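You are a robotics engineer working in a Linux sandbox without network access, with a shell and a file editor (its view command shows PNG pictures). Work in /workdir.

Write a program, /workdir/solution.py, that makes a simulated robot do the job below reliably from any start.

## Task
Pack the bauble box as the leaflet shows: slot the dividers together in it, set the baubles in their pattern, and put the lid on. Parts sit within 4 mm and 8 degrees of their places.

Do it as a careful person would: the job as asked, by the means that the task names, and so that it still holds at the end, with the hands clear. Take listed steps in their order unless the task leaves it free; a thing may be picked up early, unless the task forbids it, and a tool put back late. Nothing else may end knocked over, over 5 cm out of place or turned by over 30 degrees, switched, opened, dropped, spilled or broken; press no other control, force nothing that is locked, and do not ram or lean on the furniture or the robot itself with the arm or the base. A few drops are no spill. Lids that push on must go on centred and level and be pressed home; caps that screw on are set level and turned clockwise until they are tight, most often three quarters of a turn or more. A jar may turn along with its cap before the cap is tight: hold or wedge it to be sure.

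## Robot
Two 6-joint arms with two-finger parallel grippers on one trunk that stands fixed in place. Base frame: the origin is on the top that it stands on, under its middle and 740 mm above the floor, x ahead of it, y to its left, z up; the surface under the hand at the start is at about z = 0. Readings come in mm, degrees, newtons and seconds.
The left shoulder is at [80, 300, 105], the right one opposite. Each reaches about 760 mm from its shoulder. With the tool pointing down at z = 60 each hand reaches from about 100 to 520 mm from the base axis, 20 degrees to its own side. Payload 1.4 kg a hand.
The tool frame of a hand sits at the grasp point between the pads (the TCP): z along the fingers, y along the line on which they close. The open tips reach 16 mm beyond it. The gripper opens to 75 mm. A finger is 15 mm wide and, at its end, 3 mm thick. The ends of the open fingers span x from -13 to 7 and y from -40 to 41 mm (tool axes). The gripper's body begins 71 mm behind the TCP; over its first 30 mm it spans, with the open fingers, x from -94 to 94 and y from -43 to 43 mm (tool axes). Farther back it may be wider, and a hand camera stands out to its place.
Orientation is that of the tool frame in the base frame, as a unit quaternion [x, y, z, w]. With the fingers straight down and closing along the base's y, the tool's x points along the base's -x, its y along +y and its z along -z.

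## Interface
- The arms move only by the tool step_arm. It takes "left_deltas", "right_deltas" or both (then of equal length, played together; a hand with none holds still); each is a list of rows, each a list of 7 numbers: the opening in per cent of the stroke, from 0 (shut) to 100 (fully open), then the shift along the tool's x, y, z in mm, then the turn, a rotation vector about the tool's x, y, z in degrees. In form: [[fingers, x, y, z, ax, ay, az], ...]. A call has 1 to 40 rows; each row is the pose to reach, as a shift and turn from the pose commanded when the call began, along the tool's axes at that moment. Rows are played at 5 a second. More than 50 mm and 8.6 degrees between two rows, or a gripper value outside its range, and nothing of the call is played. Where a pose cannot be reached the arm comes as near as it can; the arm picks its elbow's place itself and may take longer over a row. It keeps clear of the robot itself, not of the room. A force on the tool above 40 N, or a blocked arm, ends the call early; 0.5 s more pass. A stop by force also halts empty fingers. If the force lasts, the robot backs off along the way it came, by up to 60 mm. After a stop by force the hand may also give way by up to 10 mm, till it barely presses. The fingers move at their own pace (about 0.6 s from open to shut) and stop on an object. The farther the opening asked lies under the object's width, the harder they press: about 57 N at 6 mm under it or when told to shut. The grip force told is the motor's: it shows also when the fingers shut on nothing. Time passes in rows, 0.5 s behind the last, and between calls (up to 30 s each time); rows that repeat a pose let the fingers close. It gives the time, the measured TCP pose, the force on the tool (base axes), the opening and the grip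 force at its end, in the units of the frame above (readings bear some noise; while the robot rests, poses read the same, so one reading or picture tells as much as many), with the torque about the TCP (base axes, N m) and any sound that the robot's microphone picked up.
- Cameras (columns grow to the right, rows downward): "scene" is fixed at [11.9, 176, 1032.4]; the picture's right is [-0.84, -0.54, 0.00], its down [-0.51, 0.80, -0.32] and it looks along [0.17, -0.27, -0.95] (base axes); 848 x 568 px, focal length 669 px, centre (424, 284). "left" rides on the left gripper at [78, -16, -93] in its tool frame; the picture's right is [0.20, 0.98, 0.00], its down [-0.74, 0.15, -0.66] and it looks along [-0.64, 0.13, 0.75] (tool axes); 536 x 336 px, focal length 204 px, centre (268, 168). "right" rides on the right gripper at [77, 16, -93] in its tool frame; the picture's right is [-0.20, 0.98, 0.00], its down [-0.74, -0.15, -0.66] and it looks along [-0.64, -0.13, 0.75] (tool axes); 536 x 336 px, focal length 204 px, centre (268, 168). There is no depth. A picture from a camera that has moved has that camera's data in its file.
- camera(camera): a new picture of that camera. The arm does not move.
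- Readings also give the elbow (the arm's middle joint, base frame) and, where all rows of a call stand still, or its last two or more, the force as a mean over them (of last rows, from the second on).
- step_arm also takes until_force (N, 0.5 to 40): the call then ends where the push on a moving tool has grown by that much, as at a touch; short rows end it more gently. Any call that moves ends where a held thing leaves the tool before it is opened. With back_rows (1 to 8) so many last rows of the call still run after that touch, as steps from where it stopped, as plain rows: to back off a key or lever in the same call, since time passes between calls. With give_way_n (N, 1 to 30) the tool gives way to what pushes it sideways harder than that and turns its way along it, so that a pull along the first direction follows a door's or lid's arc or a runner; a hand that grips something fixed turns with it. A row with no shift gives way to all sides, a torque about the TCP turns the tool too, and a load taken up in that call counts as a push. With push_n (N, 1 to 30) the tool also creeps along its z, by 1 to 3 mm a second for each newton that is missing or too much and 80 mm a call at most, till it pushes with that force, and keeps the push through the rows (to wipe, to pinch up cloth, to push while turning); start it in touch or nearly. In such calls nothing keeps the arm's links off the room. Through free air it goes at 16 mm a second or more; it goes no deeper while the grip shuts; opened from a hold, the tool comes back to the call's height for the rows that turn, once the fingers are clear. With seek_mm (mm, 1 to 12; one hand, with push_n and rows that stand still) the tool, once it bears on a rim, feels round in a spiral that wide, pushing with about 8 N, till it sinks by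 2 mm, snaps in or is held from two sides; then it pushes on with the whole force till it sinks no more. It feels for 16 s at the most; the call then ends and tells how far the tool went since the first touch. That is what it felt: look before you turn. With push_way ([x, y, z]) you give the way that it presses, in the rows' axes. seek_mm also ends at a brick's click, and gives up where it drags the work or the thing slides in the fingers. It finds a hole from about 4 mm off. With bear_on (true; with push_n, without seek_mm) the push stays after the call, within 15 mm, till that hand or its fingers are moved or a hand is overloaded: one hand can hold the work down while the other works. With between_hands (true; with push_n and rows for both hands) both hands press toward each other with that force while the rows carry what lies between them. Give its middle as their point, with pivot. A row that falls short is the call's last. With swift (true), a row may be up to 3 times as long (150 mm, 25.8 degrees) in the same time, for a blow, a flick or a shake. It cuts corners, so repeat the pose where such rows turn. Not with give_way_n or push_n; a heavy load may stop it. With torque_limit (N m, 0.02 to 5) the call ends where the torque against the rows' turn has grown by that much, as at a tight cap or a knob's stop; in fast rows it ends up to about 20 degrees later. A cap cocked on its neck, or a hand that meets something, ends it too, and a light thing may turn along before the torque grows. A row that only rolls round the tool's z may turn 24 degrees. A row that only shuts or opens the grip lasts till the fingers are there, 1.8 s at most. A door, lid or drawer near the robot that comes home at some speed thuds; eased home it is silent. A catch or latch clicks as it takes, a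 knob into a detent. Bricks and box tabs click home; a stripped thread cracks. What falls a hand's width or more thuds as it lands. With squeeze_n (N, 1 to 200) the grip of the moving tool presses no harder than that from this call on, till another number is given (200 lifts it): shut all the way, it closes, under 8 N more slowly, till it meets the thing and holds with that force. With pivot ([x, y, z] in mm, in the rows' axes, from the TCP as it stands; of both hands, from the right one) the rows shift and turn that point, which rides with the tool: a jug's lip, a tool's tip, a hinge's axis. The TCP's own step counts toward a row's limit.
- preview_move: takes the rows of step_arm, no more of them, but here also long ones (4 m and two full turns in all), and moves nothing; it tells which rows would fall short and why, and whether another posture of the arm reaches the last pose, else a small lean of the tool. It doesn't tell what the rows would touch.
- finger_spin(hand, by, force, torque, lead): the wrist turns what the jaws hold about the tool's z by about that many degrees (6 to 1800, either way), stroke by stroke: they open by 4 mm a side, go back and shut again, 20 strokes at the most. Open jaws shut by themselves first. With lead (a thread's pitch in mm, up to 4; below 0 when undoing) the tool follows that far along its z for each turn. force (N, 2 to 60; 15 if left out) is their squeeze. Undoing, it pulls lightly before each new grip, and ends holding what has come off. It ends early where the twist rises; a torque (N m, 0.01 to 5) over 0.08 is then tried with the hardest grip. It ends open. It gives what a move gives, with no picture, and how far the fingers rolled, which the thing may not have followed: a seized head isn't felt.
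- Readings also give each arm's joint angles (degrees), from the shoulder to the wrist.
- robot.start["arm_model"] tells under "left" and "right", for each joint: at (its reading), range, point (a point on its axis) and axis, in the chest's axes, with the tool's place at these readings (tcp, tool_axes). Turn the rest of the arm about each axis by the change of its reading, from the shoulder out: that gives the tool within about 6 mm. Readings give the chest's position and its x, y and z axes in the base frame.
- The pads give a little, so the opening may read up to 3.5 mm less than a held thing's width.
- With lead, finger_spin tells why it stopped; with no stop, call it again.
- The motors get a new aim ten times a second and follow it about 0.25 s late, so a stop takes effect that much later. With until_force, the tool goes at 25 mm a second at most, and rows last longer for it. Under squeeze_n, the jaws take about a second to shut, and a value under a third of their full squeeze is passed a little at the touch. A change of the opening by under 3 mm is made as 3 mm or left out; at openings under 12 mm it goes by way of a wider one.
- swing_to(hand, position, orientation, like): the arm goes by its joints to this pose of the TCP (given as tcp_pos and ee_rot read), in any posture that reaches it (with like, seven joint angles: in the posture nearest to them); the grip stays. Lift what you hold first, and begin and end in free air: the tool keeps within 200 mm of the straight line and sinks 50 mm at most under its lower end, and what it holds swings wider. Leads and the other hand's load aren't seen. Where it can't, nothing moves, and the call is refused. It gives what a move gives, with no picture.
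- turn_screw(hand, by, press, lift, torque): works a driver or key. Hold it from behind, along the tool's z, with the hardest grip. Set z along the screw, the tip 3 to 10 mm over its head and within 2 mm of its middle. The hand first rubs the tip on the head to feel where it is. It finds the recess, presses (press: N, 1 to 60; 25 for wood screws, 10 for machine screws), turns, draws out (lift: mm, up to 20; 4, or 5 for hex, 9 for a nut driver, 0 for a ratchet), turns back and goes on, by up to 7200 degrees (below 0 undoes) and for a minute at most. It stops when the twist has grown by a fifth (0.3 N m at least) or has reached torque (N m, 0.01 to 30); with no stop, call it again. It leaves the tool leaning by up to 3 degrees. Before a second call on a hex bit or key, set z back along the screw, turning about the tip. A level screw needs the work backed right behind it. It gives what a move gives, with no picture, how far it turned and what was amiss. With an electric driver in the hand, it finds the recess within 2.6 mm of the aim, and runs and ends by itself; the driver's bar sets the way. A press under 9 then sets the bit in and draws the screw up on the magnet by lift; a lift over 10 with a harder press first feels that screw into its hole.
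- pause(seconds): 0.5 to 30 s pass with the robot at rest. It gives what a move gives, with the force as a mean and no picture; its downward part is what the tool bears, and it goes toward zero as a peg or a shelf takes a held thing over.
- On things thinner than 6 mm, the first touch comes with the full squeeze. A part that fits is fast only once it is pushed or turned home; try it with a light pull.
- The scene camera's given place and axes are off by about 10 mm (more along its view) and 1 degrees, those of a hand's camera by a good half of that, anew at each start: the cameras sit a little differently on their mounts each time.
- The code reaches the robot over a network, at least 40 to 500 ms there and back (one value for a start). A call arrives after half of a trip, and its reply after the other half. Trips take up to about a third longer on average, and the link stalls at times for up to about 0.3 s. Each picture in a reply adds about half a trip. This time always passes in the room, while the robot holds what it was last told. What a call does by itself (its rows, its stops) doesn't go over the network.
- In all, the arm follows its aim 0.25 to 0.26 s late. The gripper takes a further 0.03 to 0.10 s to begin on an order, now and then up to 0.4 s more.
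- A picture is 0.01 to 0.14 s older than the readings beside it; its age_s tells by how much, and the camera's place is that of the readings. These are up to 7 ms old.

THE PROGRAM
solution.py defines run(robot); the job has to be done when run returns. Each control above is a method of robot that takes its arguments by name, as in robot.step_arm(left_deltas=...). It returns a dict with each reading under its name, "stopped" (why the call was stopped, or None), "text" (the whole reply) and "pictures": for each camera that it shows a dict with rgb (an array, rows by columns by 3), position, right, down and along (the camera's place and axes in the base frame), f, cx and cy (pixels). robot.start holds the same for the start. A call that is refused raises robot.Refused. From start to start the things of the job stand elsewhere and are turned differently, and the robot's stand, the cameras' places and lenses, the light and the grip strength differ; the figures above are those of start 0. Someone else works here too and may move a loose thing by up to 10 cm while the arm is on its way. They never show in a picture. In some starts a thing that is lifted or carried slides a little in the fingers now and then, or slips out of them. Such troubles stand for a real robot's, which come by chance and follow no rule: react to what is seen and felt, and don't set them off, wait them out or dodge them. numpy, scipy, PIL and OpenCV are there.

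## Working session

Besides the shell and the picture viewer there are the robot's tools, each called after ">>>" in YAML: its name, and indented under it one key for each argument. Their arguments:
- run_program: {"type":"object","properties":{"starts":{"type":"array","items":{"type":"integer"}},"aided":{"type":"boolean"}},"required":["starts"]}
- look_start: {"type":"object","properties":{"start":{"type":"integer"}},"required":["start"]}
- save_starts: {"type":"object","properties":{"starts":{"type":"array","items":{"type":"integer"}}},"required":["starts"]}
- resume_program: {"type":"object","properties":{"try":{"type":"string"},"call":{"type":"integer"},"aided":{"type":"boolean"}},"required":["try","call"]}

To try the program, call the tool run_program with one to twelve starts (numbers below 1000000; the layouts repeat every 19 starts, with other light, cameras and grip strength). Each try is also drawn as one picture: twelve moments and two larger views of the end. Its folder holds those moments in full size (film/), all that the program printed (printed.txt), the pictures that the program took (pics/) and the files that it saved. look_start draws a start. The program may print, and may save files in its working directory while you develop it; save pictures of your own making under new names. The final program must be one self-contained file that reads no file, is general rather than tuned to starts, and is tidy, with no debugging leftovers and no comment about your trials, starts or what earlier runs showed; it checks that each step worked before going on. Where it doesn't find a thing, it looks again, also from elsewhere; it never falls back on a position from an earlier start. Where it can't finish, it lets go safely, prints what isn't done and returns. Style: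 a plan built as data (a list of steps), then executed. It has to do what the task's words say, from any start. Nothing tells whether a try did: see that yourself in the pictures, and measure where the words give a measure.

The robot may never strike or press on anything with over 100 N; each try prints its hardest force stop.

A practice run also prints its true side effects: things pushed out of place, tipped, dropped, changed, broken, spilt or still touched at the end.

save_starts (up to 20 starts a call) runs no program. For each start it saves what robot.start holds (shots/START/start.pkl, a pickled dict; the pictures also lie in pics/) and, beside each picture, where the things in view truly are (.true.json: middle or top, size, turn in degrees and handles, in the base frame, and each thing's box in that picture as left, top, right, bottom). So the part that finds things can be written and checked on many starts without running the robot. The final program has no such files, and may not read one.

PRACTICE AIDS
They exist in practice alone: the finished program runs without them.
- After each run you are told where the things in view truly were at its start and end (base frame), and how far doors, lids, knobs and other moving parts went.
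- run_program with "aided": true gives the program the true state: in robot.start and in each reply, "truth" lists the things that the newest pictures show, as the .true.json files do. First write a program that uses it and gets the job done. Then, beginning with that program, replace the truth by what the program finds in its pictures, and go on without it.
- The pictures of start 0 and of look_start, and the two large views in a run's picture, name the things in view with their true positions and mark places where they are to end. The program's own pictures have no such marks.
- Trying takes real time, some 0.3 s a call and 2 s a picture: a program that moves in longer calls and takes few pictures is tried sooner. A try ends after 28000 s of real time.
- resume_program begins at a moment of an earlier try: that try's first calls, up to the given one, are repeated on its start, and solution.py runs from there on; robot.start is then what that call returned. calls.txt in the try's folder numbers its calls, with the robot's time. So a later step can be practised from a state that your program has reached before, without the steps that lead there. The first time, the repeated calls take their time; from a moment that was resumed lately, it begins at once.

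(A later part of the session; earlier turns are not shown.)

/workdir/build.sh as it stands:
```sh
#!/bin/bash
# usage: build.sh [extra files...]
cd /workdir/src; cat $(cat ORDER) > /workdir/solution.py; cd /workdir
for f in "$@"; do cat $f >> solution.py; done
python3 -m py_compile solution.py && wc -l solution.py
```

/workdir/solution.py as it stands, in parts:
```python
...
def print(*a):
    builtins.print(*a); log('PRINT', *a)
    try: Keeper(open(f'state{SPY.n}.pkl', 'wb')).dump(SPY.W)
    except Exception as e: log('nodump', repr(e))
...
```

```bash
cd /workdir; ls -d runs/052_*; grep -E "hook False|slide_home False|sits False|stays False|PRINT|INJ" runs/052_start*/dev.txt | cut -c1-200 | head -100
```

```text
runs/052_start100
runs/052_start103
runs/052_start107
runs/052_start112
runs/052_start117
runs/052_start210
runs/052_start42
runs/052_start46
runs/052_start53
runs/052_start100/dev.txt:  92.0 #35 p12    INJ along 0
runs/052_start100/dev.txt: 152.2 #81 p18    INJ along 0
runs/052_start100/dev.txt: 212.0 #118 p24    INJ along 3.5
runs/052_start100/dev.txt: 217.3 #121 p24   hook False
runs/052_start100/dev.txt: 273.3 #160 p30    INJ along -3.5
runs/052_start100/dev.txt: 308.6 #186 p32 PRINT Traceback (most recent call last):
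runs/052_start103/dev.txt: 124.6 #46 p15    INJ along -5.5
runs/052_start103/dev.txt: 130.8 #51 p15   hook False
runs/052_start103/dev.txt: 193.0 #91 p21    INJ along 5.5
runs/052_start103/dev.txt: 251.8 #131 p27    INJ along 5.5
runs/052_start103/dev.txt: 323.1 #174 p33    INJ along -5.5
runs/052_start103/dev.txt: 331.8 #180 p33   hook False
runs/052_start103/dev.txt: 372.1 #209 p35 PRINT Traceback (most recent call last):
runs/052_start107/dev.txt:  97.9 #37 p13    INJ along -3.5
runs/052_start107/dev.txt: 104.8 #43 p13   hook False
runs/052_start107/dev.txt: 164.1 #82 p19    INJ along 3.5
runs/052_start107/dev.txt: 228.5 #122 p25    INJ along 5.5
runs/052_start107/dev.txt: 236.2 #127 p25   hook False
runs/052_start107/dev.txt: 296.4 #168 p31    INJ along -4.5
runs/052_start107/dev.txt: 341.9 #200 p33 PRINT Traceback (most recent call last):
runs/052_start112/dev.txt: 112.1 #43 p14    INJ along 0
runs/052_start112/dev.txt: 165.6 #79 p20    INJ along 0
runs/052_start112/dev.txt: 225.3 #119 p26    INJ along 3.5
runs/052_start112/dev.txt: 233.1 #125 p26   hook False
runs/052_start112/dev.txt: 240.5 #131 p26   hook False
runs/052_start112/dev.txt: 243.1 #134 p27    INJ along 3.5
runs/052_start112/dev.txt: 250.6 #140 p27   hook False
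runs/052_start112/dev.txt: 255.6 #143 p27   hook False
runs/052_start112/dev.txt: 258.4 #146 p28    INJ along 3.5
runs/052_start112/dev.txt: 265.7 #152 p28   hook False
runs/052_start112/dev.txt: 328.8 #197 p35    INJ along -3.5
runs/052_start112/dev.txt: 364.8 #224 p37 PRINT Traceback (most recent call last):
runs/052_start117/dev.txt:  98.6 #39 p13    INJ along 3.5
runs/052_start117/dev.txt: 159.1 #80 p19    INJ along -3.5
runs/052_start117/dev.txt: 223.5 #123 p25    INJ along -3.5
runs/052_start117/dev.txt: 282.8 #165 p31    INJ along 3.5
runs/052_start117/dev.txt: 291.2 #172 p31   hook False
runs/052_start117/dev.txt: 300.1 #179 p31   hook False
runs/052_start117/dev.txt: 302.8 #182 p32    INJ along 3.5
runs/052_start117/dev.txt: 310.6 #188 p32   hook False
runs/052_start117/dev.txt: 319.1 #195 p32   hook False
runs/052_start117/dev.txt: 321.8 #198 p33    INJ along 3.5
runs/052_start117/dev.txt: 328.1 #202 p33   hook False
runs/052_start117/dev.txt: 371.0 #235 p35 PRINT Traceback (most recent call last):
runs/052_start210/dev.txt:  92.1 #38 p13    INJ along 3.5
runs/052_start210/dev.txt: 148.3 #78 p19    INJ along -3.5
runs/052_start210/dev.txt: 211.7 #124 p25    INJ along -3.5
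runs/052_start210/dev.txt: 270.3 #165 p31    INJ along 3.5
runs/052_start210/dev.txt: 287.4 #179 p32     stays False
runs/052_start210/dev.txt: 291.6 #182 p33    INJ along 3.5
runs/052_start210/dev.txt: 328.6 #209 p34 PRINT Traceback (most recent call last):
runs/052_start42/dev.txt: 106.3 #35 p13    INJ along 3.5
runs/052_start42/dev.txt: 167.4 #71 p19    INJ along -3.5
runs/052_start42/dev.txt: 228.1 #107 p25    INJ along -3.5
runs/052_start42/dev.txt: 231.8 #109 p25   hook False
runs/052_start42/dev.txt: 254.2 #120 p25   slide_home False
runs/052_start42/dev.txt: 259.6 #125 p27    INJ along -3.5
runs/052_start42/dev.txt: 266.2 #130 p27   hook False
runs/052_start42/dev.txt: 333.6 #172 p33    INJ along 3.5
runs/052_start42/dev.txt: 377.5 #202 p35 PRINT Traceback (most recent call last):
runs/052_start46/dev.txt: 115.5 #45 p15    INJ along 0
runs/052_start46/dev.txt: 169.9 #81 p21    INJ along 0
runs/052_start46/dev.txt: 233.0 #124 p29    INJ along 3.5
runs/052_start46/dev.txt: 288.6 #160 p35    INJ along -3.5
runs/052_start46/dev.txt: 304.4 #171 p35   slide_home False
runs/052_start46/dev.txt: 323.4 #186 p37 PRINT Traceback (most recent call last):
runs/052_start53/dev.txt: 101.5 #39 p14    INJ along 0
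runs/052_start53/dev.txt: 159.5 #83 p20    INJ along 0
runs/052_start53/dev.txt: 214.9 #122 p26    INJ along 3.5
runs/052_start53/dev.txt: 223.2 #129 p26   hook False
runs/052_start53/dev.txt: 244.1 #142 p26   slide_home False
runs/052_start53/dev.txt: 247.5 #145 p27    INJ along 3.5
runs/052_start53/dev.txt: 302.0 #188 p33    INJ along -3.5
runs/052_start53/dev.txt: 343.3 #223 p35 PRINT Traceback (most recent call last):
```

```bash
cd /workdir; cat src/hands.py src/job.py
```

```text
# Picking up and setting down.

ROUND_THE_BALL = Jaws(50.0, 46.0, 10, 30.0, 44.0)


class Grasp:
    """An arm's grasp on a part: first as planned, then as held."""

    def __init__(self, arm, thing, pose, jaws, cost):
        self.arm, self.thing, self.jaws, self.cost = arm, thing, jaws, cost
        self.in_hand, self.origin, self.width = inverse(pose) @ thing.pose, thing.pose, None

    def balls(self):
        return np.c_[apply(self.in_hand, self.thing.COVER[:, :3]), self.thing.COVER[:, 3]]

    def holding(self):
        return self.jaws.least < self.arm.opening < self.jaws.most

    def slid(self):
        """Whether the part has slid in the fingers, which then sink into it differently."""
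        return abs(self.arm.opening - self.width) > 0.15

    def look(self):
        """A picture with the part in the hand, which also tells how it sits there now."""
        view = self.arm.look()
        if not self.holding():
            raise Failure(f"{self.thing.name} has slipped out")
        self.in_hand = self.thing.in_hand(view, self.in_hand)
        view.hide(apply(view.tool @ self.in_hand, self.thing.CORNERS))
        return view


def plan_grasp(world, thing, goal):
    """The best grasp that takes a part from where it is to a goal, or None."""
    (holds, costs), grasps = thing.holds(), []
    takes, puts = (pose @ thing.SAME[:, None] @ holds for pose in (thing.pose, goal))
    jaws = thing.JAWS._replace(open=thing.JAWS.release - 2.0) if world.in_box(thing.place) else thing.JAWS
    for arm in world.arms.values():
        solids = world.beside(arm, thing)
        total = effort(arm, takes, thing.lift(thing.pose), solids, jaws.open) + costs + thing.shunned(takes)
        if np.isfinite(total.min()):
            total += effort(arm, puts, thing.lift(goal), solids, jaws.release).min(axis=0)
            grasps.append(Grasp(arm, thing, takes[np.unravel_index(np.argmin(total), total.shape)], jaws, total.min()))
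    return min((grasp for grasp in grasps if np.isfinite(grasp.cost)), key=lambda grasp: grasp.cost, default=None)


def round_the_ball(world, arm, bauble, centre, opening, depths=(9.0,)):
    """Tool poses with the fingers on both sides of a ball, so far beyond the TCP, and their costs."""
    heading, pitch, depth = grid(range(0, 360, 10), range(-45, 56, 5), depths)
    turn = hand_turn(heading, pitch)
    poses = frame(turn, centre - turn[..., 2] * depth[:, None])
    costs = effort(arm, poses, bauble.lift(frame(None, centre)), world.beside(arm, bauble), opening)
    return poses, costs + (pitch / 30) ** 2 + 2.0 * (depth - min(depths))


def righting(world, arm, bauble, caps, dimple):
    """For caps given in the tool frame, the best tool pose at a dimple and its cost, with the tilt that is left."""
    poses, costs = round_the_ball(world, arm, bauble, dimple, ROUND_THE_BALL.release)
    total = costs + 1.5 * np.degrees(np.arccos(np.clip(caps @ poses[:, 2, :3].T, -1, 1)))
    return poses[np.argmin(total, axis=-1)], total.min(axis=-1)


def plan_relay(world, bauble, goal, dimples):
    """A grasp round a bauble, and the dimple to set it into, more upright and in reach for its way to the goal."""
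    start, options, jaws = bauble.pose, [], ROUND_THE_BALL
    takes = {arm: round_the_ball(world, arm, bauble, bauble.place, jaws.open, (9.0, 13.0))
             for arm in world.arms.values()}
    for dimple in dimples:
        bauble.pose = frame(None, dimple)
        onward = plan_grasp(world, bauble, goal)
        bauble.pose = start
        for arm, (poses, costs) in takes.items():
            caps = bauble.axis @ poses[:, :3, :3]
            total = costs + righting(world, arm, bauble, caps, dimple)[1] + 300.0 * ramp(np.abs(caps[:, 1]), 0.55, 1.0)
            total += bauble.shunned(poses) + (onward.cost if onward else 100.0)
            options.append((Grasp(arm, bauble, poses[np.argmin(total)], jaws, total.min()), dimple))
    return sorted((option for option in options if np.isfinite(option[0].cost)), key=lambda option: option[0].cost)


def rise(arm):
    """Lifts a hand straight up until it is above everything, or as far as it can go."""
    balls = arm.balls(arm.opening)
    wanted = ALL_BELOW + 4.0 - (apply(arm.pose, balls[:, :3])[:, 2] - balls[:, 3]).min()
    for height in np.arange(wanted, 2.0, -6.0):
        if arm.margin(arm.chain.solve(arm.above(arm.pose, height))) > 0.0:
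            if not arm.line(arm.above(arm.pose, height), pace=10, free=False):
                raise Failure(f"the {arm.side} arm stopped: {arm.stopped}")
            return


def come_down(arm, pose, *stations):
    """Lowers the tool onto a pose, lining it up at these heights above it; false if something is in the way."""
    for height in (*stations, 0.0):
        stage = arm.above(pose, height)
        arm.line(stage, pace=9 if height else 5, free=height > 12.0)
        if arm.pose[2, 3] > stage[2, 3] + 8.0:
            return False
        arm.settle(stage, *((0.8, 2.5, 3) if height else (0.9, 1.5, 2)))
    return np.linalg.norm(arm.pose[:3, 3] - pose[:3, 3]) < 5.5


def pick(world, grasp):
    """Takes a part up, after a last look at it from just above."""
    arm, thing = grasp.arm, grasp.thing
    arm.grip = grasp.jaws.open
    world.go(arm, arm.above(thing.pose @ inverse(grasp.in_hand), thing.lift(thing.pose)))
    view = arm.look()
    if not thing.refit(world, view) and thing.missing(view, world.around(thing)):
        world.lose(thing)
        raise Failure(f"{thing.name} is gone")
    shift = thing.place - grasp.origin[:3, 3]
    if np.linalg.norm(shift) > 8.0 or angle_between(grasp.origin[:3, 2], thing.pose[:3, 2]) > 12.0:
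        raise Failure(f"{thing.name} doesn't lie as it did")
    pose = moved(grasp.origin @ inverse(grasp.in_hand), shift)
    thing.tried.append(pose)
    thing.lay(thing.pose)
    if not come_down(arm, pose, 20.0 if world.in_box(thing.place) else 14.0):
        raise Failure(f"the fingers don't get down to {thing.name}")
    arm.set_grip(0.0, squeeze_n=grasp.jaws.squeeze)
    if not grasp.holding():
        raise Failure(f"the fingers missed {thing.name}")
    grasp.origin, grasp.in_hand = thing.pose, thing.clamped(inverse(arm.pose) @ thing.pose)
    arm.held, grasp.width = grasp, arm.opening
    world.loose.remove(thing)
    thing.tried.pop()
    grasp.look()
    arm.line(arm.above(arm.pose, thing.lift(thing.pose)), pace=10, free=False)
    if not grasp.holding():
        raise Failure(f"{thing.name} has slipped out")


def roll_back(world, bauble):
    """Rolls a bauble that leans in its cell upright, with a stroke of the shut fingertips; false if out of reach."""
    heading, pitch, share = grid(range(0, 360, 10), (10, 20, 30), (1.0, 0.7, 0.45))
    way, turn = -unit(bauble.axis * [1, 1, 0]), hand_turn(heading, pitch)
    starts = frame(turn, bauble.place + 2.0 * way + (BALL - 2.5) * UP - turn @ (FINGER_END * [1, 0, 1]))
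    strokes = np.outer(share * min(0.55 * bauble.tilt, 14.0), way - 0.2 * UP)
    ends, drawbacks = np.array([starts, moved(starts, strokes)]), 5.0 * turn[..., 0] @ way + 80.0 * (1.0 - share)
    costs = {arm: effort(arm, ends, 36.0, world.beside(arm, bauble), 0.0).sum(axis=0) + drawbacks
             for arm in world.arms.values()}
    arm = min(costs, key=lambda arm: costs[arm].min())
    if not np.isfinite(costs[arm].min()):
        return False
    start, stroke, seen = starts[np.argmin(costs[arm])], strokes[np.argmin(costs[arm])], bauble.place
    arm.grip = 0.0
    world.go(arm, arm.above(start, 36.0))
    bauble.refit(world, arm.look())
    start = moved(start, bauble.place - seen)
    come_down(arm, start, 12.0)
    arm.line(moved(start, stroke), pace=2, free=False)
    bauble.lay(frame(None, world.cell(bauble.place)))
    bauble.askew = False
    rise(arm)
    return True


def bring_over(world, grasp, place):
    """Brings a held part above its place in the box, and gives the tool pose that sets it there."""
    arm, thing = grasp.arm, grasp.thing
    for _ in range(5):
        goal = world.box @ place
        puts = goal @ thing.SAME @ inverse(grasp.in_hand)
        costs = effort(arm, puts, thing.lift(goal), world.beside(arm), grasp.jaws.release)
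        if not np.isfinite(costs.min()):
            return None
        way = np.argmin(costs + 0.5 * travel(arm.joints, arm.chain.solve(puts)))
        world.go(arm, arm.above(puts[way], thing.lift(goal)))
        box = world.see_box(grasp.look())
        if box is None:
            world.look_at_box()
            continue
        goal = frame((world.box @ place)[:3, :3], apply(box, place[:3, 3]))
        put = goal @ thing.SAME[way] @ inverse(grasp.in_hand)
        if (strides([puts[way], put]) < [4.0, 8.0]).all():
            return put
    raise Failure("the box doesn't keep still under the hand")


def wiggle(arm, pose, radius):
    """Feels round in a small circle, bearing lightly on what is in the way, and goes on down to a pose."""
    middle = moved(pose, max(arm.pose[2, 3] - 5.0 - pose[2, 3], 0.0) * UP)
    arm.line(*[moved(middle, radius * rz(angle)[:, 0]) for angle in range(0, 361, 60)], pose, pace=4, free=False)


def line_up(arm, pose):
    arm.line(pose)
    arm.settle(pose, 0.6, 2.5, 4)


def hook_in(arm, beyond, put):
    """Dips a divider's near end in behind the rim, draws it back to that wall and levels it; false if it is caught."""
    corner = apply(put, arm.held.in_hand[:3, 3]) - DIVIDER_HALF * np.cross(put[:3, 1], UP)
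    for angle in (8.0, 5.0, 0.0):
        tilt = frame(None, corner) @ frame(rot(-angle * put[:3, 1])) @ frame(None, -corner)
        way = [arm.above(*stage) for stage in ((tilt @ beyond, 55.0), (tilt @ beyond, 43.0), (tilt @ put, 43.0))]
        if arm.margin(arm.chain.solve(np.array(way))).min() > 0.5:
            break
    line_up(arm, way[0])
    for poses in ([way[1]], [way[2], arm.above(put, 43.0)]):
        arm.line(*poses, pace=4, free=False)
        if arm.pose[2, 3] > poses[-1][2, 3] + 4.0:
            return False
    return True


def slide_home(arm, put, free_height, stages, force, slack):
    """Lowers a part that has to find its way in; false if it stays caught above its place."""
    line_up(arm, arm.above(put, free_height))
    for height in stages:
        stage = arm.above(put, height)
        arm.line(stage, pace=4, free=False)
        for radius in (1.5, 2.5, 4.0, None):
            if arm.pose[2, 3] < stage[2, 3] + 4.0:
                break
            if radius is None:
                return False
            wiggle(arm, stage, radius)
    arm.line(put, pace=4, free=False)
    return arm.press(force)[2, 3] < put[2, 3] + slack


def let_go(grasp):
    """Opens the fingers, and lets the part come to rest before they rise past it."""
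    grasp.arm.set_grip(grasp.jaws.release)
    grasp.arm.held = None
    grasp.arm.robot.pause(seconds=1.0)
    rise(grasp.arm)


def put_down(world, grasp, pose):
    """Sets a held part down outside the box, with the tool at a pose."""
    arm, thing = grasp.arm, grasp.thing
    world.go(arm, arm.above(pose, thing.lift(pose @ grasp.in_hand)))
    centre = apply(pose, grasp.in_hand[:3, 3])
    grasp.look()
    pose = moved(pose, centre - apply(pose, grasp.in_hand[:3, 3]))
    thing.set_down(arm, pose)
    thing.lay(arm.pose @ grasp.in_hand)
    world.loose.append(thing)
    let_go(grasp)


def put_back(world, grasp):
    put_down(world, grasp, grasp.origin @ inverse(grasp.in_hand))


# The plan, and working through it.


class Step:
    """One step of the leaflet: a part, and its place in the box's frame."""

    def __init__(self, kind, colour, where, x, y, z, yaw=0.0):
        self.kind, self.colour, self.place = kind, colour, flat_pose(x, y, z, yaw)
        self.name = f"{colour} {kind.NAME} {where}"


PLAN = [
    Step(Divider, "red", "in the first guides", 0, -LANE, BOX_FLOOR),
    Step(Divider, "red", "in the second guides", 0, LANE, BOX_FLOOR),
    Step(Divider, "green", "in the first notches", -LANE, 0, BOX_FLOOR, 90),
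    Step(Divider, "green", "in the second notches", LANE, 0, BOX_FLOOR, 90),
    Step(Bauble, "silver", "in the middle", 0, 0, IN_BOX),
    Step(Bauble, "gold", "at the first side", CELLS, 0, IN_BOX),
    Step(Bauble, "gold", "at the second side", 0, CELLS, IN_BOX),
    Step(Bauble, "gold", "at the third side", -CELLS, 0, IN_BOX),
    Step(Bauble, "gold", "at the fourth side", 0, -CELLS, IN_BOX),
    Step(Bauble, "red", "in the first corner", CELLS, CELLS, IN_BOX),
    Step(Bauble, "red", "in the second corner", -CELLS, CELLS, IN_BOX),
    Step(Bauble, "red", "in the third corner", -CELLS, -CELLS, IN_BOX),
    Step(Bauble, "red", "in the fourth corner", CELLS, -CELLS, IN_BOX),
    Step(Lid, "pink", "on the box", 0, 0, LID_SEAT),
]
TRIES = 8


def choose(world, step):
    """A loose part for a step, freshly looked at."""
    for _ in range(6):
        if not world.search(lambda: world.known(step.kind, step.colour)):
            break
        known, goal = world.known(step.kind, step.colour), apply(world.box, step.place[:3, 3])
        strays = [thing for thing in known if thing in world.strays()]
        thing = min(strays or known, key=lambda thing: 1000 * thing.failures + np.linalg.norm(thing.place - goal))
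        if world.inspect(thing):
            return thing
    raise Failure(f"no {step.colour} {step.kind.NAME} is to be found")


def awkward(world, bauble, grasp):
    """Whether a bauble had better be moved into a dimple before it is taken by its cap."""
    strained = grasp is None or (grasp.cost > 15.0 and world.rest_height(bauble.place) != IN_DIMPLE)
    return not world.in_box(bauble.place) and (strained or bauble.tilt > 20.0)


def relay(world, bauble, goal):
    """Moves a bauble into an empty dimple, turning its cap up on the way; false if there is no such move."""
    others = [thing.place for thing in world.loose if thing is not bauble]
    dimples = [dimple for dimple in world.dimples if all(np.linalg.norm(dimple - place) > 30 for place in others)]
    for grasp, dimple in plan_relay(world, bauble, goal, dimples)[:4]:
        own = np.linalg.norm(dimple - bauble.place) < 10.0
        if own or (dimple := empty_dimple(world.look_at(dimple, (170, 200, 240)), dimple)) is not None:
            pick(world, grasp)
            dimple = np.r_[grasp.origin[:2, 3], IN_DIMPLE] if own else dimple
            pose, _ = righting(world, grasp.arm, bauble, grasp.in_hand[:3, 2], dimple + 0.5 * UP)
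            put_down(world, grasp, moved(pose, dimple + 0.5 * UP - apply(pose, grasp.in_hand[:3, 3])))
            return True
    return False


def fetch(world, step):
    """Gets a step's part into a hand that can also set it in its place."""
    thing = choose(world, step)
    for _ in range(4):
        goal = world.box @ step.place
        grasp = plan_grasp(world, thing, goal)
        if step.kind is Bauble and awkward(world, thing, grasp) and relay(world, thing, goal):
            if not world.inspect(thing):
                break
        elif grasp is not None:
            pick(world, grasp)
            return grasp
        else:
            break
    thing.failures += 1
    raise Failure(f"no hand can take the {step.colour} {step.kind.NAME} to its place")


def deliver(world, step, grasp):
    """Sets a held part in its place, or back where it came from if that can't be done."""
    unconfirmed = None
    for _ in range(4):
        put = bring_over(world, grasp, step.place)
        if put is None:
            break
        aimed = world.box[:3, 3]
        if step.kind.set_in(grasp.arm, put):
            still = unconfirmed is not None and np.linalg.norm(aimed - unconfirmed) < 6.0
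            if still or step.kind is not Divider or world.box_stays(grasp.look()):
                world.packed[step] = grasp.thing
                let_go(grasp)
                return step.kind.make_fast(grasp.arm, put)
            unconfirmed = aimed
        rise(grasp.arm)
    put_back(world, grasp)
    raise Failure("it doesn't go in")


def check(world, step):
    """Looks whether a part sits in its place; if it doesn't, it counts as loose again, unless it is past helping."""
    world.done.discard(step)
    thing = world.packed[step]
    thing.askew = not thing.sits(world, step.place)
    if thing.askew and not thing.past_helping():
        world.loose.append(world.packed.pop(step))
        thing.failures += 1
        raise Failure(f"the {step.name} doesn't sit right")
    world.done.add(step)


def right_baubles(world):
    """Rolls the baubles that lean in the box back up."""
    for bauble in [thing for thing in world.loose if isinstance(thing, Bauble) and world.in_box(thing.place)]:
        for _ in range(4):
            if bauble.past_helping() or not (world.inspect(bauble) and bauble.tilt > 10.0 and roll_back(world, bauble)):
                break


def do(world, step):
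    """Gets a step's part into its place and checks it. Before the box is shut, all baubles are checked again."""
    if not world.held():
        right_baubles(world)
    lodgers = [thing for thing in world.known(step.kind, step.colour)
               if world.lies_at(thing, step) and (thing.past_helping() or not thing.askew)]
    if world.held():
        deliver(world, step, world.held())
    elif lodgers and step not in world.packed:
        world.loose.remove(lodgers[0])
        world.packed[step] = lodgers[0]
    elif step not in world.packed:
        if step.kind is Lid and not world.ready_to_shut:
            for earlier in PLAN:
                if earlier.kind is Bauble:
                    check(world, earlier)
            world.ready_to_shut = True
        deliver(world, step, fetch(world, step))
    check(world, step)


def next_step(world):
    """The first step that isn't done; but a part in the hand, or one that has fallen into the box, comes first."""
    steps = [step for step in PLAN if step not in world.done]
    for thing in [world.held().thing] if world.held() else world.strays():
        own = [step for step in steps if isinstance(thing, step.kind) and step.colour == thing.colour]
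        if own and steps[0].kind is own[0].kind and steps[0] not in world.packed:
            return min(own, key=lambda step: not world.lies_at(thing, step))
    return steps[0]


def note_slip(world, grasp):
    """A part that has slipped out over its place is checked like one that was set in; any other has to be found."""
    step, thing = next_step(world), grasp.thing
    thing.lay(grasp.arm.pose @ grasp.in_hand)
    grasp.arm.held = None
    if np.linalg.norm((thing.place - apply(world.box, step.place[:3, 3]))[:2]) < 12.0:
        world.packed[step] = thing
    else:
        world.lose(thing)
        world.disturbed = True


def clear_hands(world, keep_hold=False):
    """Gets the hands up and away, and sets down what they hold unless it is to be kept."""
    for arm in world.arms.values():
        if arm.held:
            arm.set_grip(0.0)
        if arm.held and not arm.held.holding():
            note_slip(world, arm.held)
        if not arm.held and arm.grip == 0.0:
            arm.set_grip(max(arm.opening + 6.0, 18.0))
        rise(arm)
    if world.held() and not keep_hold:
        put_back(world, world.held())
    for arm in world.arms.values():
        if not arm.held:
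            world.park(arm)


def recover(world, keep_hold):
    """Goes to a safe posture, and looks for what has slipped out of the hands."""
    clear_hands(world, keep_hold)
    if world.disturbed:
        world.disturbed = False
        world.search(world.all_known)


def work(world):
    """Works through the plan; a step that fails is tried again, from a safe posture."""
    failures, in_a_row = collections.Counter(), 0
    while len(world.boards) == 2 and len(world.done) < len(PLAN) and max(failures.values(), default=0) < TRIES:
        step = next_step(world)
        try:
            if in_a_row:
                recover(world, keep_hold=in_a_row % 3 > 0)
                step = next_step(world)
            do(world, step)
            in_a_row = 0
        except (Failure, world.robot.Refused) as trouble:
            print(f"{step.name}: {trouble}")
            failures[step], in_a_row = failures[step] + 1, in_a_row + 1


def run(robot):
    world = World(robot, PLAN)
    for stage in (World.survey, work, clear_hands):
        for _ in range(3):
            try:
                stage(world)
                break
            except (Failure, robot.Refused) as trouble:
                print(trouble)
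    undone = [step.name for step in PLAN if step not in world.done or world.packed[step].askew]
    print("Not done: " + "; ".join(undone) if undone else "The box is packed.")
```

```bash
cd /workdir; ./build.sh; awk 'length>120' solution.py; python3 -m pyflakes solution.py 2>/dev/null | head; cat > tmp/unused.py <<'EOF'
import ast,re,collections
src=open('/workdir/solution.py').read()
tree=ast.parse(src)
names=[]
for n in ast.walk(tree):
    if isinstance(n,(ast.FunctionDef,ast.ClassDef)): names.append(n.name)
for n in tree.body:
    if isinstance(n,ast.Assign):
        for t in n.targets:
            for x in ast.walk(t):
                if isinstance(x,ast.Name): names.append(x.id)
for name in sorted(set(names)):
    c=len(re.findall(r'\b'+name+r'\b',src))
    if c<=names.count(name) and not name.startswith('__'): print(name,c)
EOF
python3 tmp/unused.py; grep -n "#" solution.py | head -80; head -40 solution.py
```

```text
2520 solution.py
15:# Geometry. Lengths are in mm and angles in degrees; poses are 4 x 4 matrices, or stacks of them.
180:# Pictures and their colours.
313:# Fitting edge models to pictures.
444:# Seeing the box.
534:# Calibrating the arms and their cameras.
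690:# Seeing the baubles.
911:# Seeing the dividers.
971:# Seeing the lid.
1008:# Shapes to keep clear of.
1058:# Moving an arm.
1310:# Choosing postures.
1351:# The parts: how each kind is seen, held, set in and checked.
1701:# What is known of the table.
2058:# Picking up and setting down.
2304:# The plan, and working through it.
"""Packs the bauble box: four dividers, nine baubles and the lid, as the steps in PLAN list them.

The arms first calibrate themselves on the box and find the parts with their hand cameras. For each step a hand
looks at a part, takes it, looks at the box from above it, sets it in and looks whether it sits right.
"""
import collections
import itertools

import cv2
import numpy as np
from scipy.ndimage import median_filter, uniform_filter1d
from scipy.spatial.transform import Rotation


# Geometry. Lengths are in mm and angles in degrees; poses are 4 x 4 matrices, or stacks of them.

UP = np.array([0.0, 0.0, 1.0])
DOWN = np.diag([-1.0, 1.0, -1.0])


def rot(vec):
    return cv2.Rodrigues(np.radians(np.asarray(vec, float)))[0]


def rotvec(matrix):
    sine = np.array([matrix[2, 1] - matrix[1, 2], matrix[0, 2] - matrix[2, 0], matrix[1, 0] - matrix[0, 1]]) / 2
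    size, cosine = np.linalg.norm(sine), (np.trace(matrix) - 1) / 2
    if cosine < -0.9:
        return np.degrees(Rotation.from_matrix(matrix).as_rotvec())
    return sine * np.degrees(np.arctan2(size, cosine)) / max(size, 1e-12)


def about(axis, angle):
    angle = np.radians(angle)
    a, b = (axis + 1) % 3, (axis + 2) % 3
    out = np.zeros(np.shape(angle) + (3, 3))
    out[..., axis, axis] = 1.0
    out[..., a, a] = out[..., b, b] = np.cos(angle)
    out[..., b, a] = np.sin(angle)
    out[..., a, b] = -out[..., b, a]
```

```bash
cd /workdir; cat src/things.py
```

```text
# The parts: how each kind is seen, held, set in and checked.

Jaws = collections.namedtuple("Jaws", "open release squeeze least most")


class Thing:
    """A part of the job at the pose where it was last seen. A hold is a tool pose in the part's own frame."""

    HEADROOM = 4.0

    def __init__(self, colour, pose, doubt=0.0):
        self.colour, self.pose, self.doubt, self.failures, self.tried = colour, pose, doubt, 0, []
        self.name, self.askew = f"the {colour} {self.NAME}", False

    @property
    def place(self):
        return self.pose[:3, 3]

    def same_as(self, other):
        """Whether another sighting of such a part must be of this one."""
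        return np.linalg.norm(other.place - self.place) < 30.0

    def merge(self, other):
        """Takes in another sighting of the same part; true if it has moved."""
        shifted = np.linalg.norm(other.place - self.place) > 3.0 + 2.0 * (self.doubt + other.doubt)
        if shifted or other.doubt < 1.3 * self.doubt:
            self.pose, self.doubt = other.pose, other.doubt
        return shifted

    def lay(self, pose):
        self.pose, self.doubt = pose, 3.0

    def lift(self, pose):
        """How far the part has to rise from a pose to pass over everything."""
        lowest = (apply(pose, self.COVER[:, :3])[..., 2] - self.COVER[:, 3]).min(axis=-1)
        return np.maximum(ALL_BELOW + self.HEADROOM - lowest, 36.0)

    def shunned(self, poses):
        """A cost for tool poses that are turned much like those with which it couldn't be taken."""
        likeness = (np.sum(poses[..., :3, :3] * old[:3, :3], axis=(-1, -2)) for old in self.tried)
        return sum(40.0 * ramp(value, 2.85, 3.0) for value in likeness)

    def past_helping(self):
        return self.failures + len(self.tried) >= 5

    def missing(self, view, solids):
        """Whether the picture shows its place without it."""
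        spots, eye = apply(self.pose, self.SPOTS), view.pose[:3, 3]
        pixels = view.project(spots)
        sight = view.clear(pixels) & (solids.gaps(np.linspace(spots, eye, 60)[1:]) > 0).all(axis=0)
        if np.linalg.norm(self.place - eye) > 400 or sight.mean() < 0.6:
            return False
        return sample(cv2.dilate(view.shade(self.colour), np.ones((5, 5), np.uint8)), pixels)[sight].mean() < 0.15

    def sights(self):
        return -UP[None]

    def sure(self):
        return True

    def clamped(self, in_hand):
        return in_hand

    def in_hand(self, view, guess):
        return guess

    @staticmethod
    def set_down(arm, pose):
        return come_down(arm, pose, 14.0)

    @staticmethod
    def make_fast(arm, put):
        """What is left to do for a part in its place, once it is let go."""


class Divider(Thing):
    NAME, JAWS, DISTANCES = "divider", Jaws(30.0, 14.0, 200, 0.6, 6.0), (190, 230, 280)
    SAME = frame(rz([0.0, 180.0]))
    COVER = np.array([[x, 0, z, 6] for x in np.linspace(-63, 63, 7) for z in (6, 34)], float)
    CORNERS = grid((-DIVIDER_HALF, DIVIDER_HALF), (-DIVIDER_THICK, DIVIDER_THICK), (0, DIVIDER_HEIGHT)).T
    SPOTS = grid((-55, -40, -8, 8, 40, 55), (0,), (24, 34)).T

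    @classmethod
    def find(cls, world, view, colour):
        return [cls.seen_in(fit, colour) for fit in find_dividers(view, colour, world.open_ground(view, cls))]

    @classmethod
    def seen_in(cls, fit, colour):
        """Where only one end shows, that may as well be a notch, and its place is in doubt."""
        doubt = np.linalg.norm(fit.pose[:3, 3]) / 200 + (LANE if fit.hits[:2].min() < 2 else 0.0)
        return cls(colour, levelled(fit.place, GROOVE_FLOOR), doubt)

    def same_as(self, other):
        return (np.abs(apply(inverse(self.pose), other.place)[:2]) < [110.0, 22.0]).all()

    def sure(self):
        return self.doubt < LANE

    @staticmethod
    def solids(pose):
        return [block(pose, (DIVIDER_HALF, DIVIDER_THICK), DIVIDER_HEIGHT)]

    def sights(self):
        return np.array([unit(side * 0.75 * self.pose[:3, 1] - UP) for side in (-1, 1)])

    def edge_on(self, view):
        return abs(unit(apply(inverse(self.pose), view.pose[:3, 3]))[1]) < 0.3

    def missing(self, view, solids):
        return not self.edge_on(view) and super().missing(view, solids)

    def refit(self, world, view):
        """Measures the part anew in a close picture; false if that fails."""
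        if self.edge_on(view):
            return False
        if world.in_box(self.place):
            return self.fit_top(view)
        fit = fit_standing_divider(view, self.pose, self.colour, (5, 3, 2), 5.0)
        if fit is not None:
            seen = self.seen_in(fit, self.colour)
            self.pose, self.doubt = seen.pose, min(self.doubt, seen.doubt)
        return fit is not None

    def fit_top(self, view):
        """Measures it by its top edge alone, as in the box, where it is free only in height."""
        guess = inverse(view.pose) @ self.pose
        top = [edge for edge in divider_edges(self.colour, 0.0)(guess) if edge.out[2] > 0]
        fit = Fit(view, guess, top, [0.1, 4.0, 0.1, 0.1, 0.1, 8.0], (9, 4, 2), view.covered())
        if fit.support > 0.5:
            self.pose = fit.place
        return fit.support > 0.5

    @staticmethod
    def holds():
        """Holds by the top edge, and their costs: the camera should have the near end in sight."""
        pitch, along = grid(range(-25, 51, 5), range(-12, 13, 4))
        turn = hand_turn(0 * pitch, pitch)
        holds = frame(turn, np.c_[along, 0 * along, 23 + 0 * along] - turn @ [1.0, 0.0, 16.0])
        near_end = apply(inverse(holds), [-DIVIDER_HALF, 0, 25])[:, 0]
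        return holds, np.abs(pitch - 8) / 8 + 5 * ramp(near_end, 58, 72)

    def clamped(self, in_hand):
        """The pads lay a flat part into their own plane."""
        normal = in_hand[:3, 1]
        onto = np.array([0.0, np.sign(normal[1]), 0.0])
        return frame(rot(unit(np.cross(normal, onto)) * angle_between(normal, onto)) @ in_hand[:3, :3],
                     in_hand[:3, 3] * [1, 0, 1])

    @staticmethod
    def set_down(arm, pose):
        """Feels for the groove, which is hardly wider than the divider."""
        return any(slide_home(arm, moved(pose, shift * pose[:3, 1]), 16.0, (3.0,), 4.0, 6.0)
                   for shift in (0.0, -1.2, 1.2, 0.0, -2.4, 2.4))

    @staticmethod
    def set_in(arm, put):
        """Lowers it till its slot holds it. One that has slid in the fingers goes in cocked, and sticks early."""
        for play in (2.0, 4.5):
            shift = play * unit(np.cross(put[:3, 1], UP))
            if hook_in(arm, moved(put, shift), moved(put, -shift)):
                slide_home(arm, moved(put, -shift), 43.0, (29.0, 10.0), 7.0, 7.0)
                return arm.pose[2, 3] < put[2, 3] + (36.0 if arm.held.slid() else 15.0)
        return False

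    @staticmethod
    def make_fast(arm, put):
        """Presses it home by its top edge, with the shut fingertips."""
        arm.line(arm.above(put, 55.0))
        arm.set_grip(0.0)
        come_down(arm, arm.above(put, 17.0), 26.0)
        arm.press(12.0)
        rise(arm)

    def sits(self, world, place):
        """Whether its top edge runs where it should."""
        ends, earlier = np.outer([-1, 1], [60.0 if self.colour == "red" else LANE, 0, 0]), []
        for _ in range(3):
            self.pose = place
            view, box = world.look_at_box(apply(place, DIVIDER_HEIGHT * UP), (200, 240, 290), self.sights(), earlier)
            earlier.append(view.sight)
            self.pose = box @ place
            if self.fit_top(view) and np.abs(apply(inverse(box @ place) @ self.pose, ends)[:, 2]).max() < 3.5:
                return True
        return False


class Bauble(Thing):
    NAME, JAWS, DISTANCES = "bauble", Jaws(22.0, 18.0, 12, 5.0, 13.0), (150, 175, 200, 240, 290)
    SAME = frame(rz(np.arange(0.0, 360.0, 10.0)))
    COVER = np.array([[0, 0, 0, BALL]], float)
    CORNERS = (BALL + 1) * unit(grid(*[(-1, -0.4, 0.4, 1)] * 3).T)
    SPOTS, UNDER_FINGERS = grid(*[(-7, 7)] * 3).T, 19.8

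    def __init__(self, colour, pose, doubt):
        super().__init__(colour, pose, doubt)
        self.evidence = np.zeros(len(CAP_AXES))

    @classmethod
    def find(cls, world, view, colour):
        return [cls(colour, frame(None, sphere.centre), sphere.doubt / 2)
                for sphere in find_spheres(view, colour, world.open_ground(view, cls)) if world.rested(sphere)]

    @property
    def axis(self):
        return self.pose[:3, 2]

    def merge(self, other):
        turn, shifted = self.pose[:3, :3], super().merge(other)
        self.pose = frame(turn, self.place)
        if shifted:
            self.lay(other.pose)
        return shifted

    def lay(self, pose):
        super().lay(pose)
        self.evidence = np.zeros(len(CAP_AXES))

    @staticmethod
    def solids(pose):
        return [ball(pose[:3, 3], BALL), ball(apply(pose, 19.5 * UP), 6.0)]

    @property
    def tilt(self):
        return angle_between(self.axis, UP)

    def sights(self):
        """From above at first; then toward the cap, which can be placed well only against the ball."""
        return -unit(1.1 * UP + self.axis)[None]

    def refit(self, world, view):
        """Measures its place, and adds to the evidence on where its cap points."""
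        boxed = world.in_box(self.place)
        sphere = Sphere(view, self.place, self.colour, 0.3, world.hider(view), boxed)
        if world.rested(sphere):
            self.merge(Bauble(self.colour, frame(None, sphere.centre), sphere.doubt / 2))
        elif boxed and occupant(view, self.place, world.hider(view)) == self.colour:
            sphere.centre = self.place
        else:
            return False
        if not boxed or angle_between(sphere.ray, -UP) < 30.0:
            self.evidence = self.evidence + cap_evidence(sphere, 24.0 if boxed else 34.0)
        axis = best_axis(self.evidence) if self.evidence.any() else self.axis
        upright = angle_between(axis, UP) < (5.0 if world.rest_height(self.place) in (IN_DIMPLE, IN_BOX) else 15.0)
        self.pose, self.doubt = frame(turn_onto(UP if upright else axis), sphere.centre), sphere.doubt / 2
        return True

    def sure(self):
        return self.evidence.max() > 1.7

    @staticmethod
    def holds():
        """Holds by the cap, with the fingers' corners down on the ball, and their costs."""
        pitch = np.arange(10.0, 56.0, 5.0)
        back, height = np.interp(pitch, [30, 45, 55], [4.7, 2.8, 1.0]), np.interp(pitch, [15, 25], [17.2, 16.7])
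        turn = hand_turn(0 * pitch, pitch)
        holds = frame(turn, np.c_[-back, 0 * back, height] - turn @ (FINGER_END * [1, 0, 1]))
        return holds, ((pitch - 15) / 8) ** 2

    def clamped(self, in_hand):
        """The fingers' corners tip it away from themselves a little."""
        return frame(ry(1.0) @ in_hand[:3, :3], in_hand[:3, 3])

    def in_hand(self, view, guess):
        """The held bauble in the tool frame; where it hangs by its cap, some of a shift comes from a swing."""
        centre, by_cap = apply(view.tool, guess[:3, 3]), view.opening < self.JAWS.most
        sphere = Sphere(view, centre, self.colour, 0.3)
        if sphere.support < 0.5 or sphere.filled < 0.5:
            return guess
        along = (centre - sphere.free) @ sphere.ray * sphere.doubt ** 2 / (sphere.doubt ** 2 + 1.0)
        if by_cap:
            spoke = sphere.free + along * sphere.ray - apply(view.tool, FINGER_END * [1, 0, 1])
            short = (self.UNDER_FINGERS - np.linalg.norm(spoke)) / max(unit(spoke) @ sphere.ray, 0.4)
            along += 0.3 * np.clip(short, -3, 3)
        seen = apply(inverse(view.tool), sphere.free + along * sphere.ray)
        return frame(ry(0.6 * by_cap * np.cross(seen - guess[:3, 3], guess[:3, 2])[1]) @ guess[:3, :3], seen)

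    @staticmethod
    def set_in(arm, put):
        return come_down(arm, moved(put, 1.0 * UP), 42.0, 10.0)

    def sits(self, world, place):
        """Whether it stands upright in the middle of its cell."""
        evidence, offsets, earlier = 0.0, [], []
        for _ in range(3):
            view, box = world.look_at_box(place[:3, 3], self.DISTANCES, earlier=earlier)
            earlier.append(view.sight)
            self.lay(box @ place)
            sphere = Sphere(view, self.place, self.colour, 0.3, world.hider(view), True)
            sphere.centre = sphere.at_height(self.place[2], 0.0)
            evidence = evidence + cap_evidence(sphere, 16.0)
            offsets.append(np.linalg.norm(sphere.centre - self.place))
            if evidence.max() > 1.5 and angle_between(best_axis(evidence), UP) < 5.5 and np.mean(offsets) < 3.4:
                return True
        return False


class Lid(Thing):
    NAME, JAWS, DISTANCES = "lid", Jaws(44.0, 36.0, 40, 18.0, 27.0), (220, 260, 310)
    SAME, HEADROOM = frame(rz([0.0, 90.0, 180.0, 270.0])), 38.0
    COVER = np.array([[x, y, 10, 10] for x in np.linspace(-67, 67, 5) for y in np.linspace(-67, 67, 5)], float)
    CORNERS = np.vstack([[KNOB_HEIGHT * UP + KNOB * grid(*[(-1, 1)] * 3).T],
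                         apply(SAME, grid((LID_WINDOW, LID_HALF), (-LID_HALF, LID_HALF), (0, LID_TOP)).T),
                         apply(SAME, grid((0, LID_HALF), (-RIBBON, RIBBON), (LID_TOP - 2, LID_TOP)).T)])
    SPOTS = apply(SAME, [[68, y, LID_TOP] for y in (-50, -25, 25, 50)]).reshape(-1, 3)

    @classmethod
    def find(cls, world, view, colour):
        fit = find_lid(view)
        return [] if fit is None else [cls(colour, fit.place, np.linalg.norm(fit.pose[:3, 3]) / 200)]

    def same_as(self, other):
        return True

    @staticmethod
    def solids(pose):
        return [block(pose, (LID_HALF, LID_HALF), LID_TOP), ball(apply(pose, KNOB_HEIGHT * UP), KNOB)]

    def refit(self, world, view):
        fit = fit_lid(view, self.pose, (4, 4, 6, 10, 10, 6))
        if fit is not None:
            self.pose = fit.place
        return fit is not None

    @staticmethod
    def holds():
        """Holds by the knob, and their costs."""
        heading, pitch = grid(range(0, 90, 10), range(0, 41, 5))
        turn = hand_turn(heading, pitch)
        return frame(turn, KNOB_HEIGHT * UP - turn @ [0.0, 0.0, 8.0]), pitch / 6

    def in_hand(self, view, guess):
        fit = fit_lid(view, view.tool @ guess, (6, 6, 6, 5, 5, 5))
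        return guess if fit is None else inverse(view.tool) @ fit.place

    @staticmethod
    def set_in(arm, put):
        return slide_home(arm, put, 22.0, (10.0,), 22.0, 4.0)

    def sits(self, world, place):
        """Whether it lies level, as deep as it goes."""
        self.pose, earlier = world.box @ place, []
        for _ in range(3):
            view = world.look_at(apply(self.pose, LID_TOP * UP), self.DISTANCES, earlier=earlier)
            earlier.append(view.sight)
            if self.refit(world, view):
                corners = apply(self.pose @ self.SAME, [LID_HALF, LID_HALF, 0.0])[:, 2] - place[2, 3]
                return np.abs(corners).max() < 3.5
        return False
```

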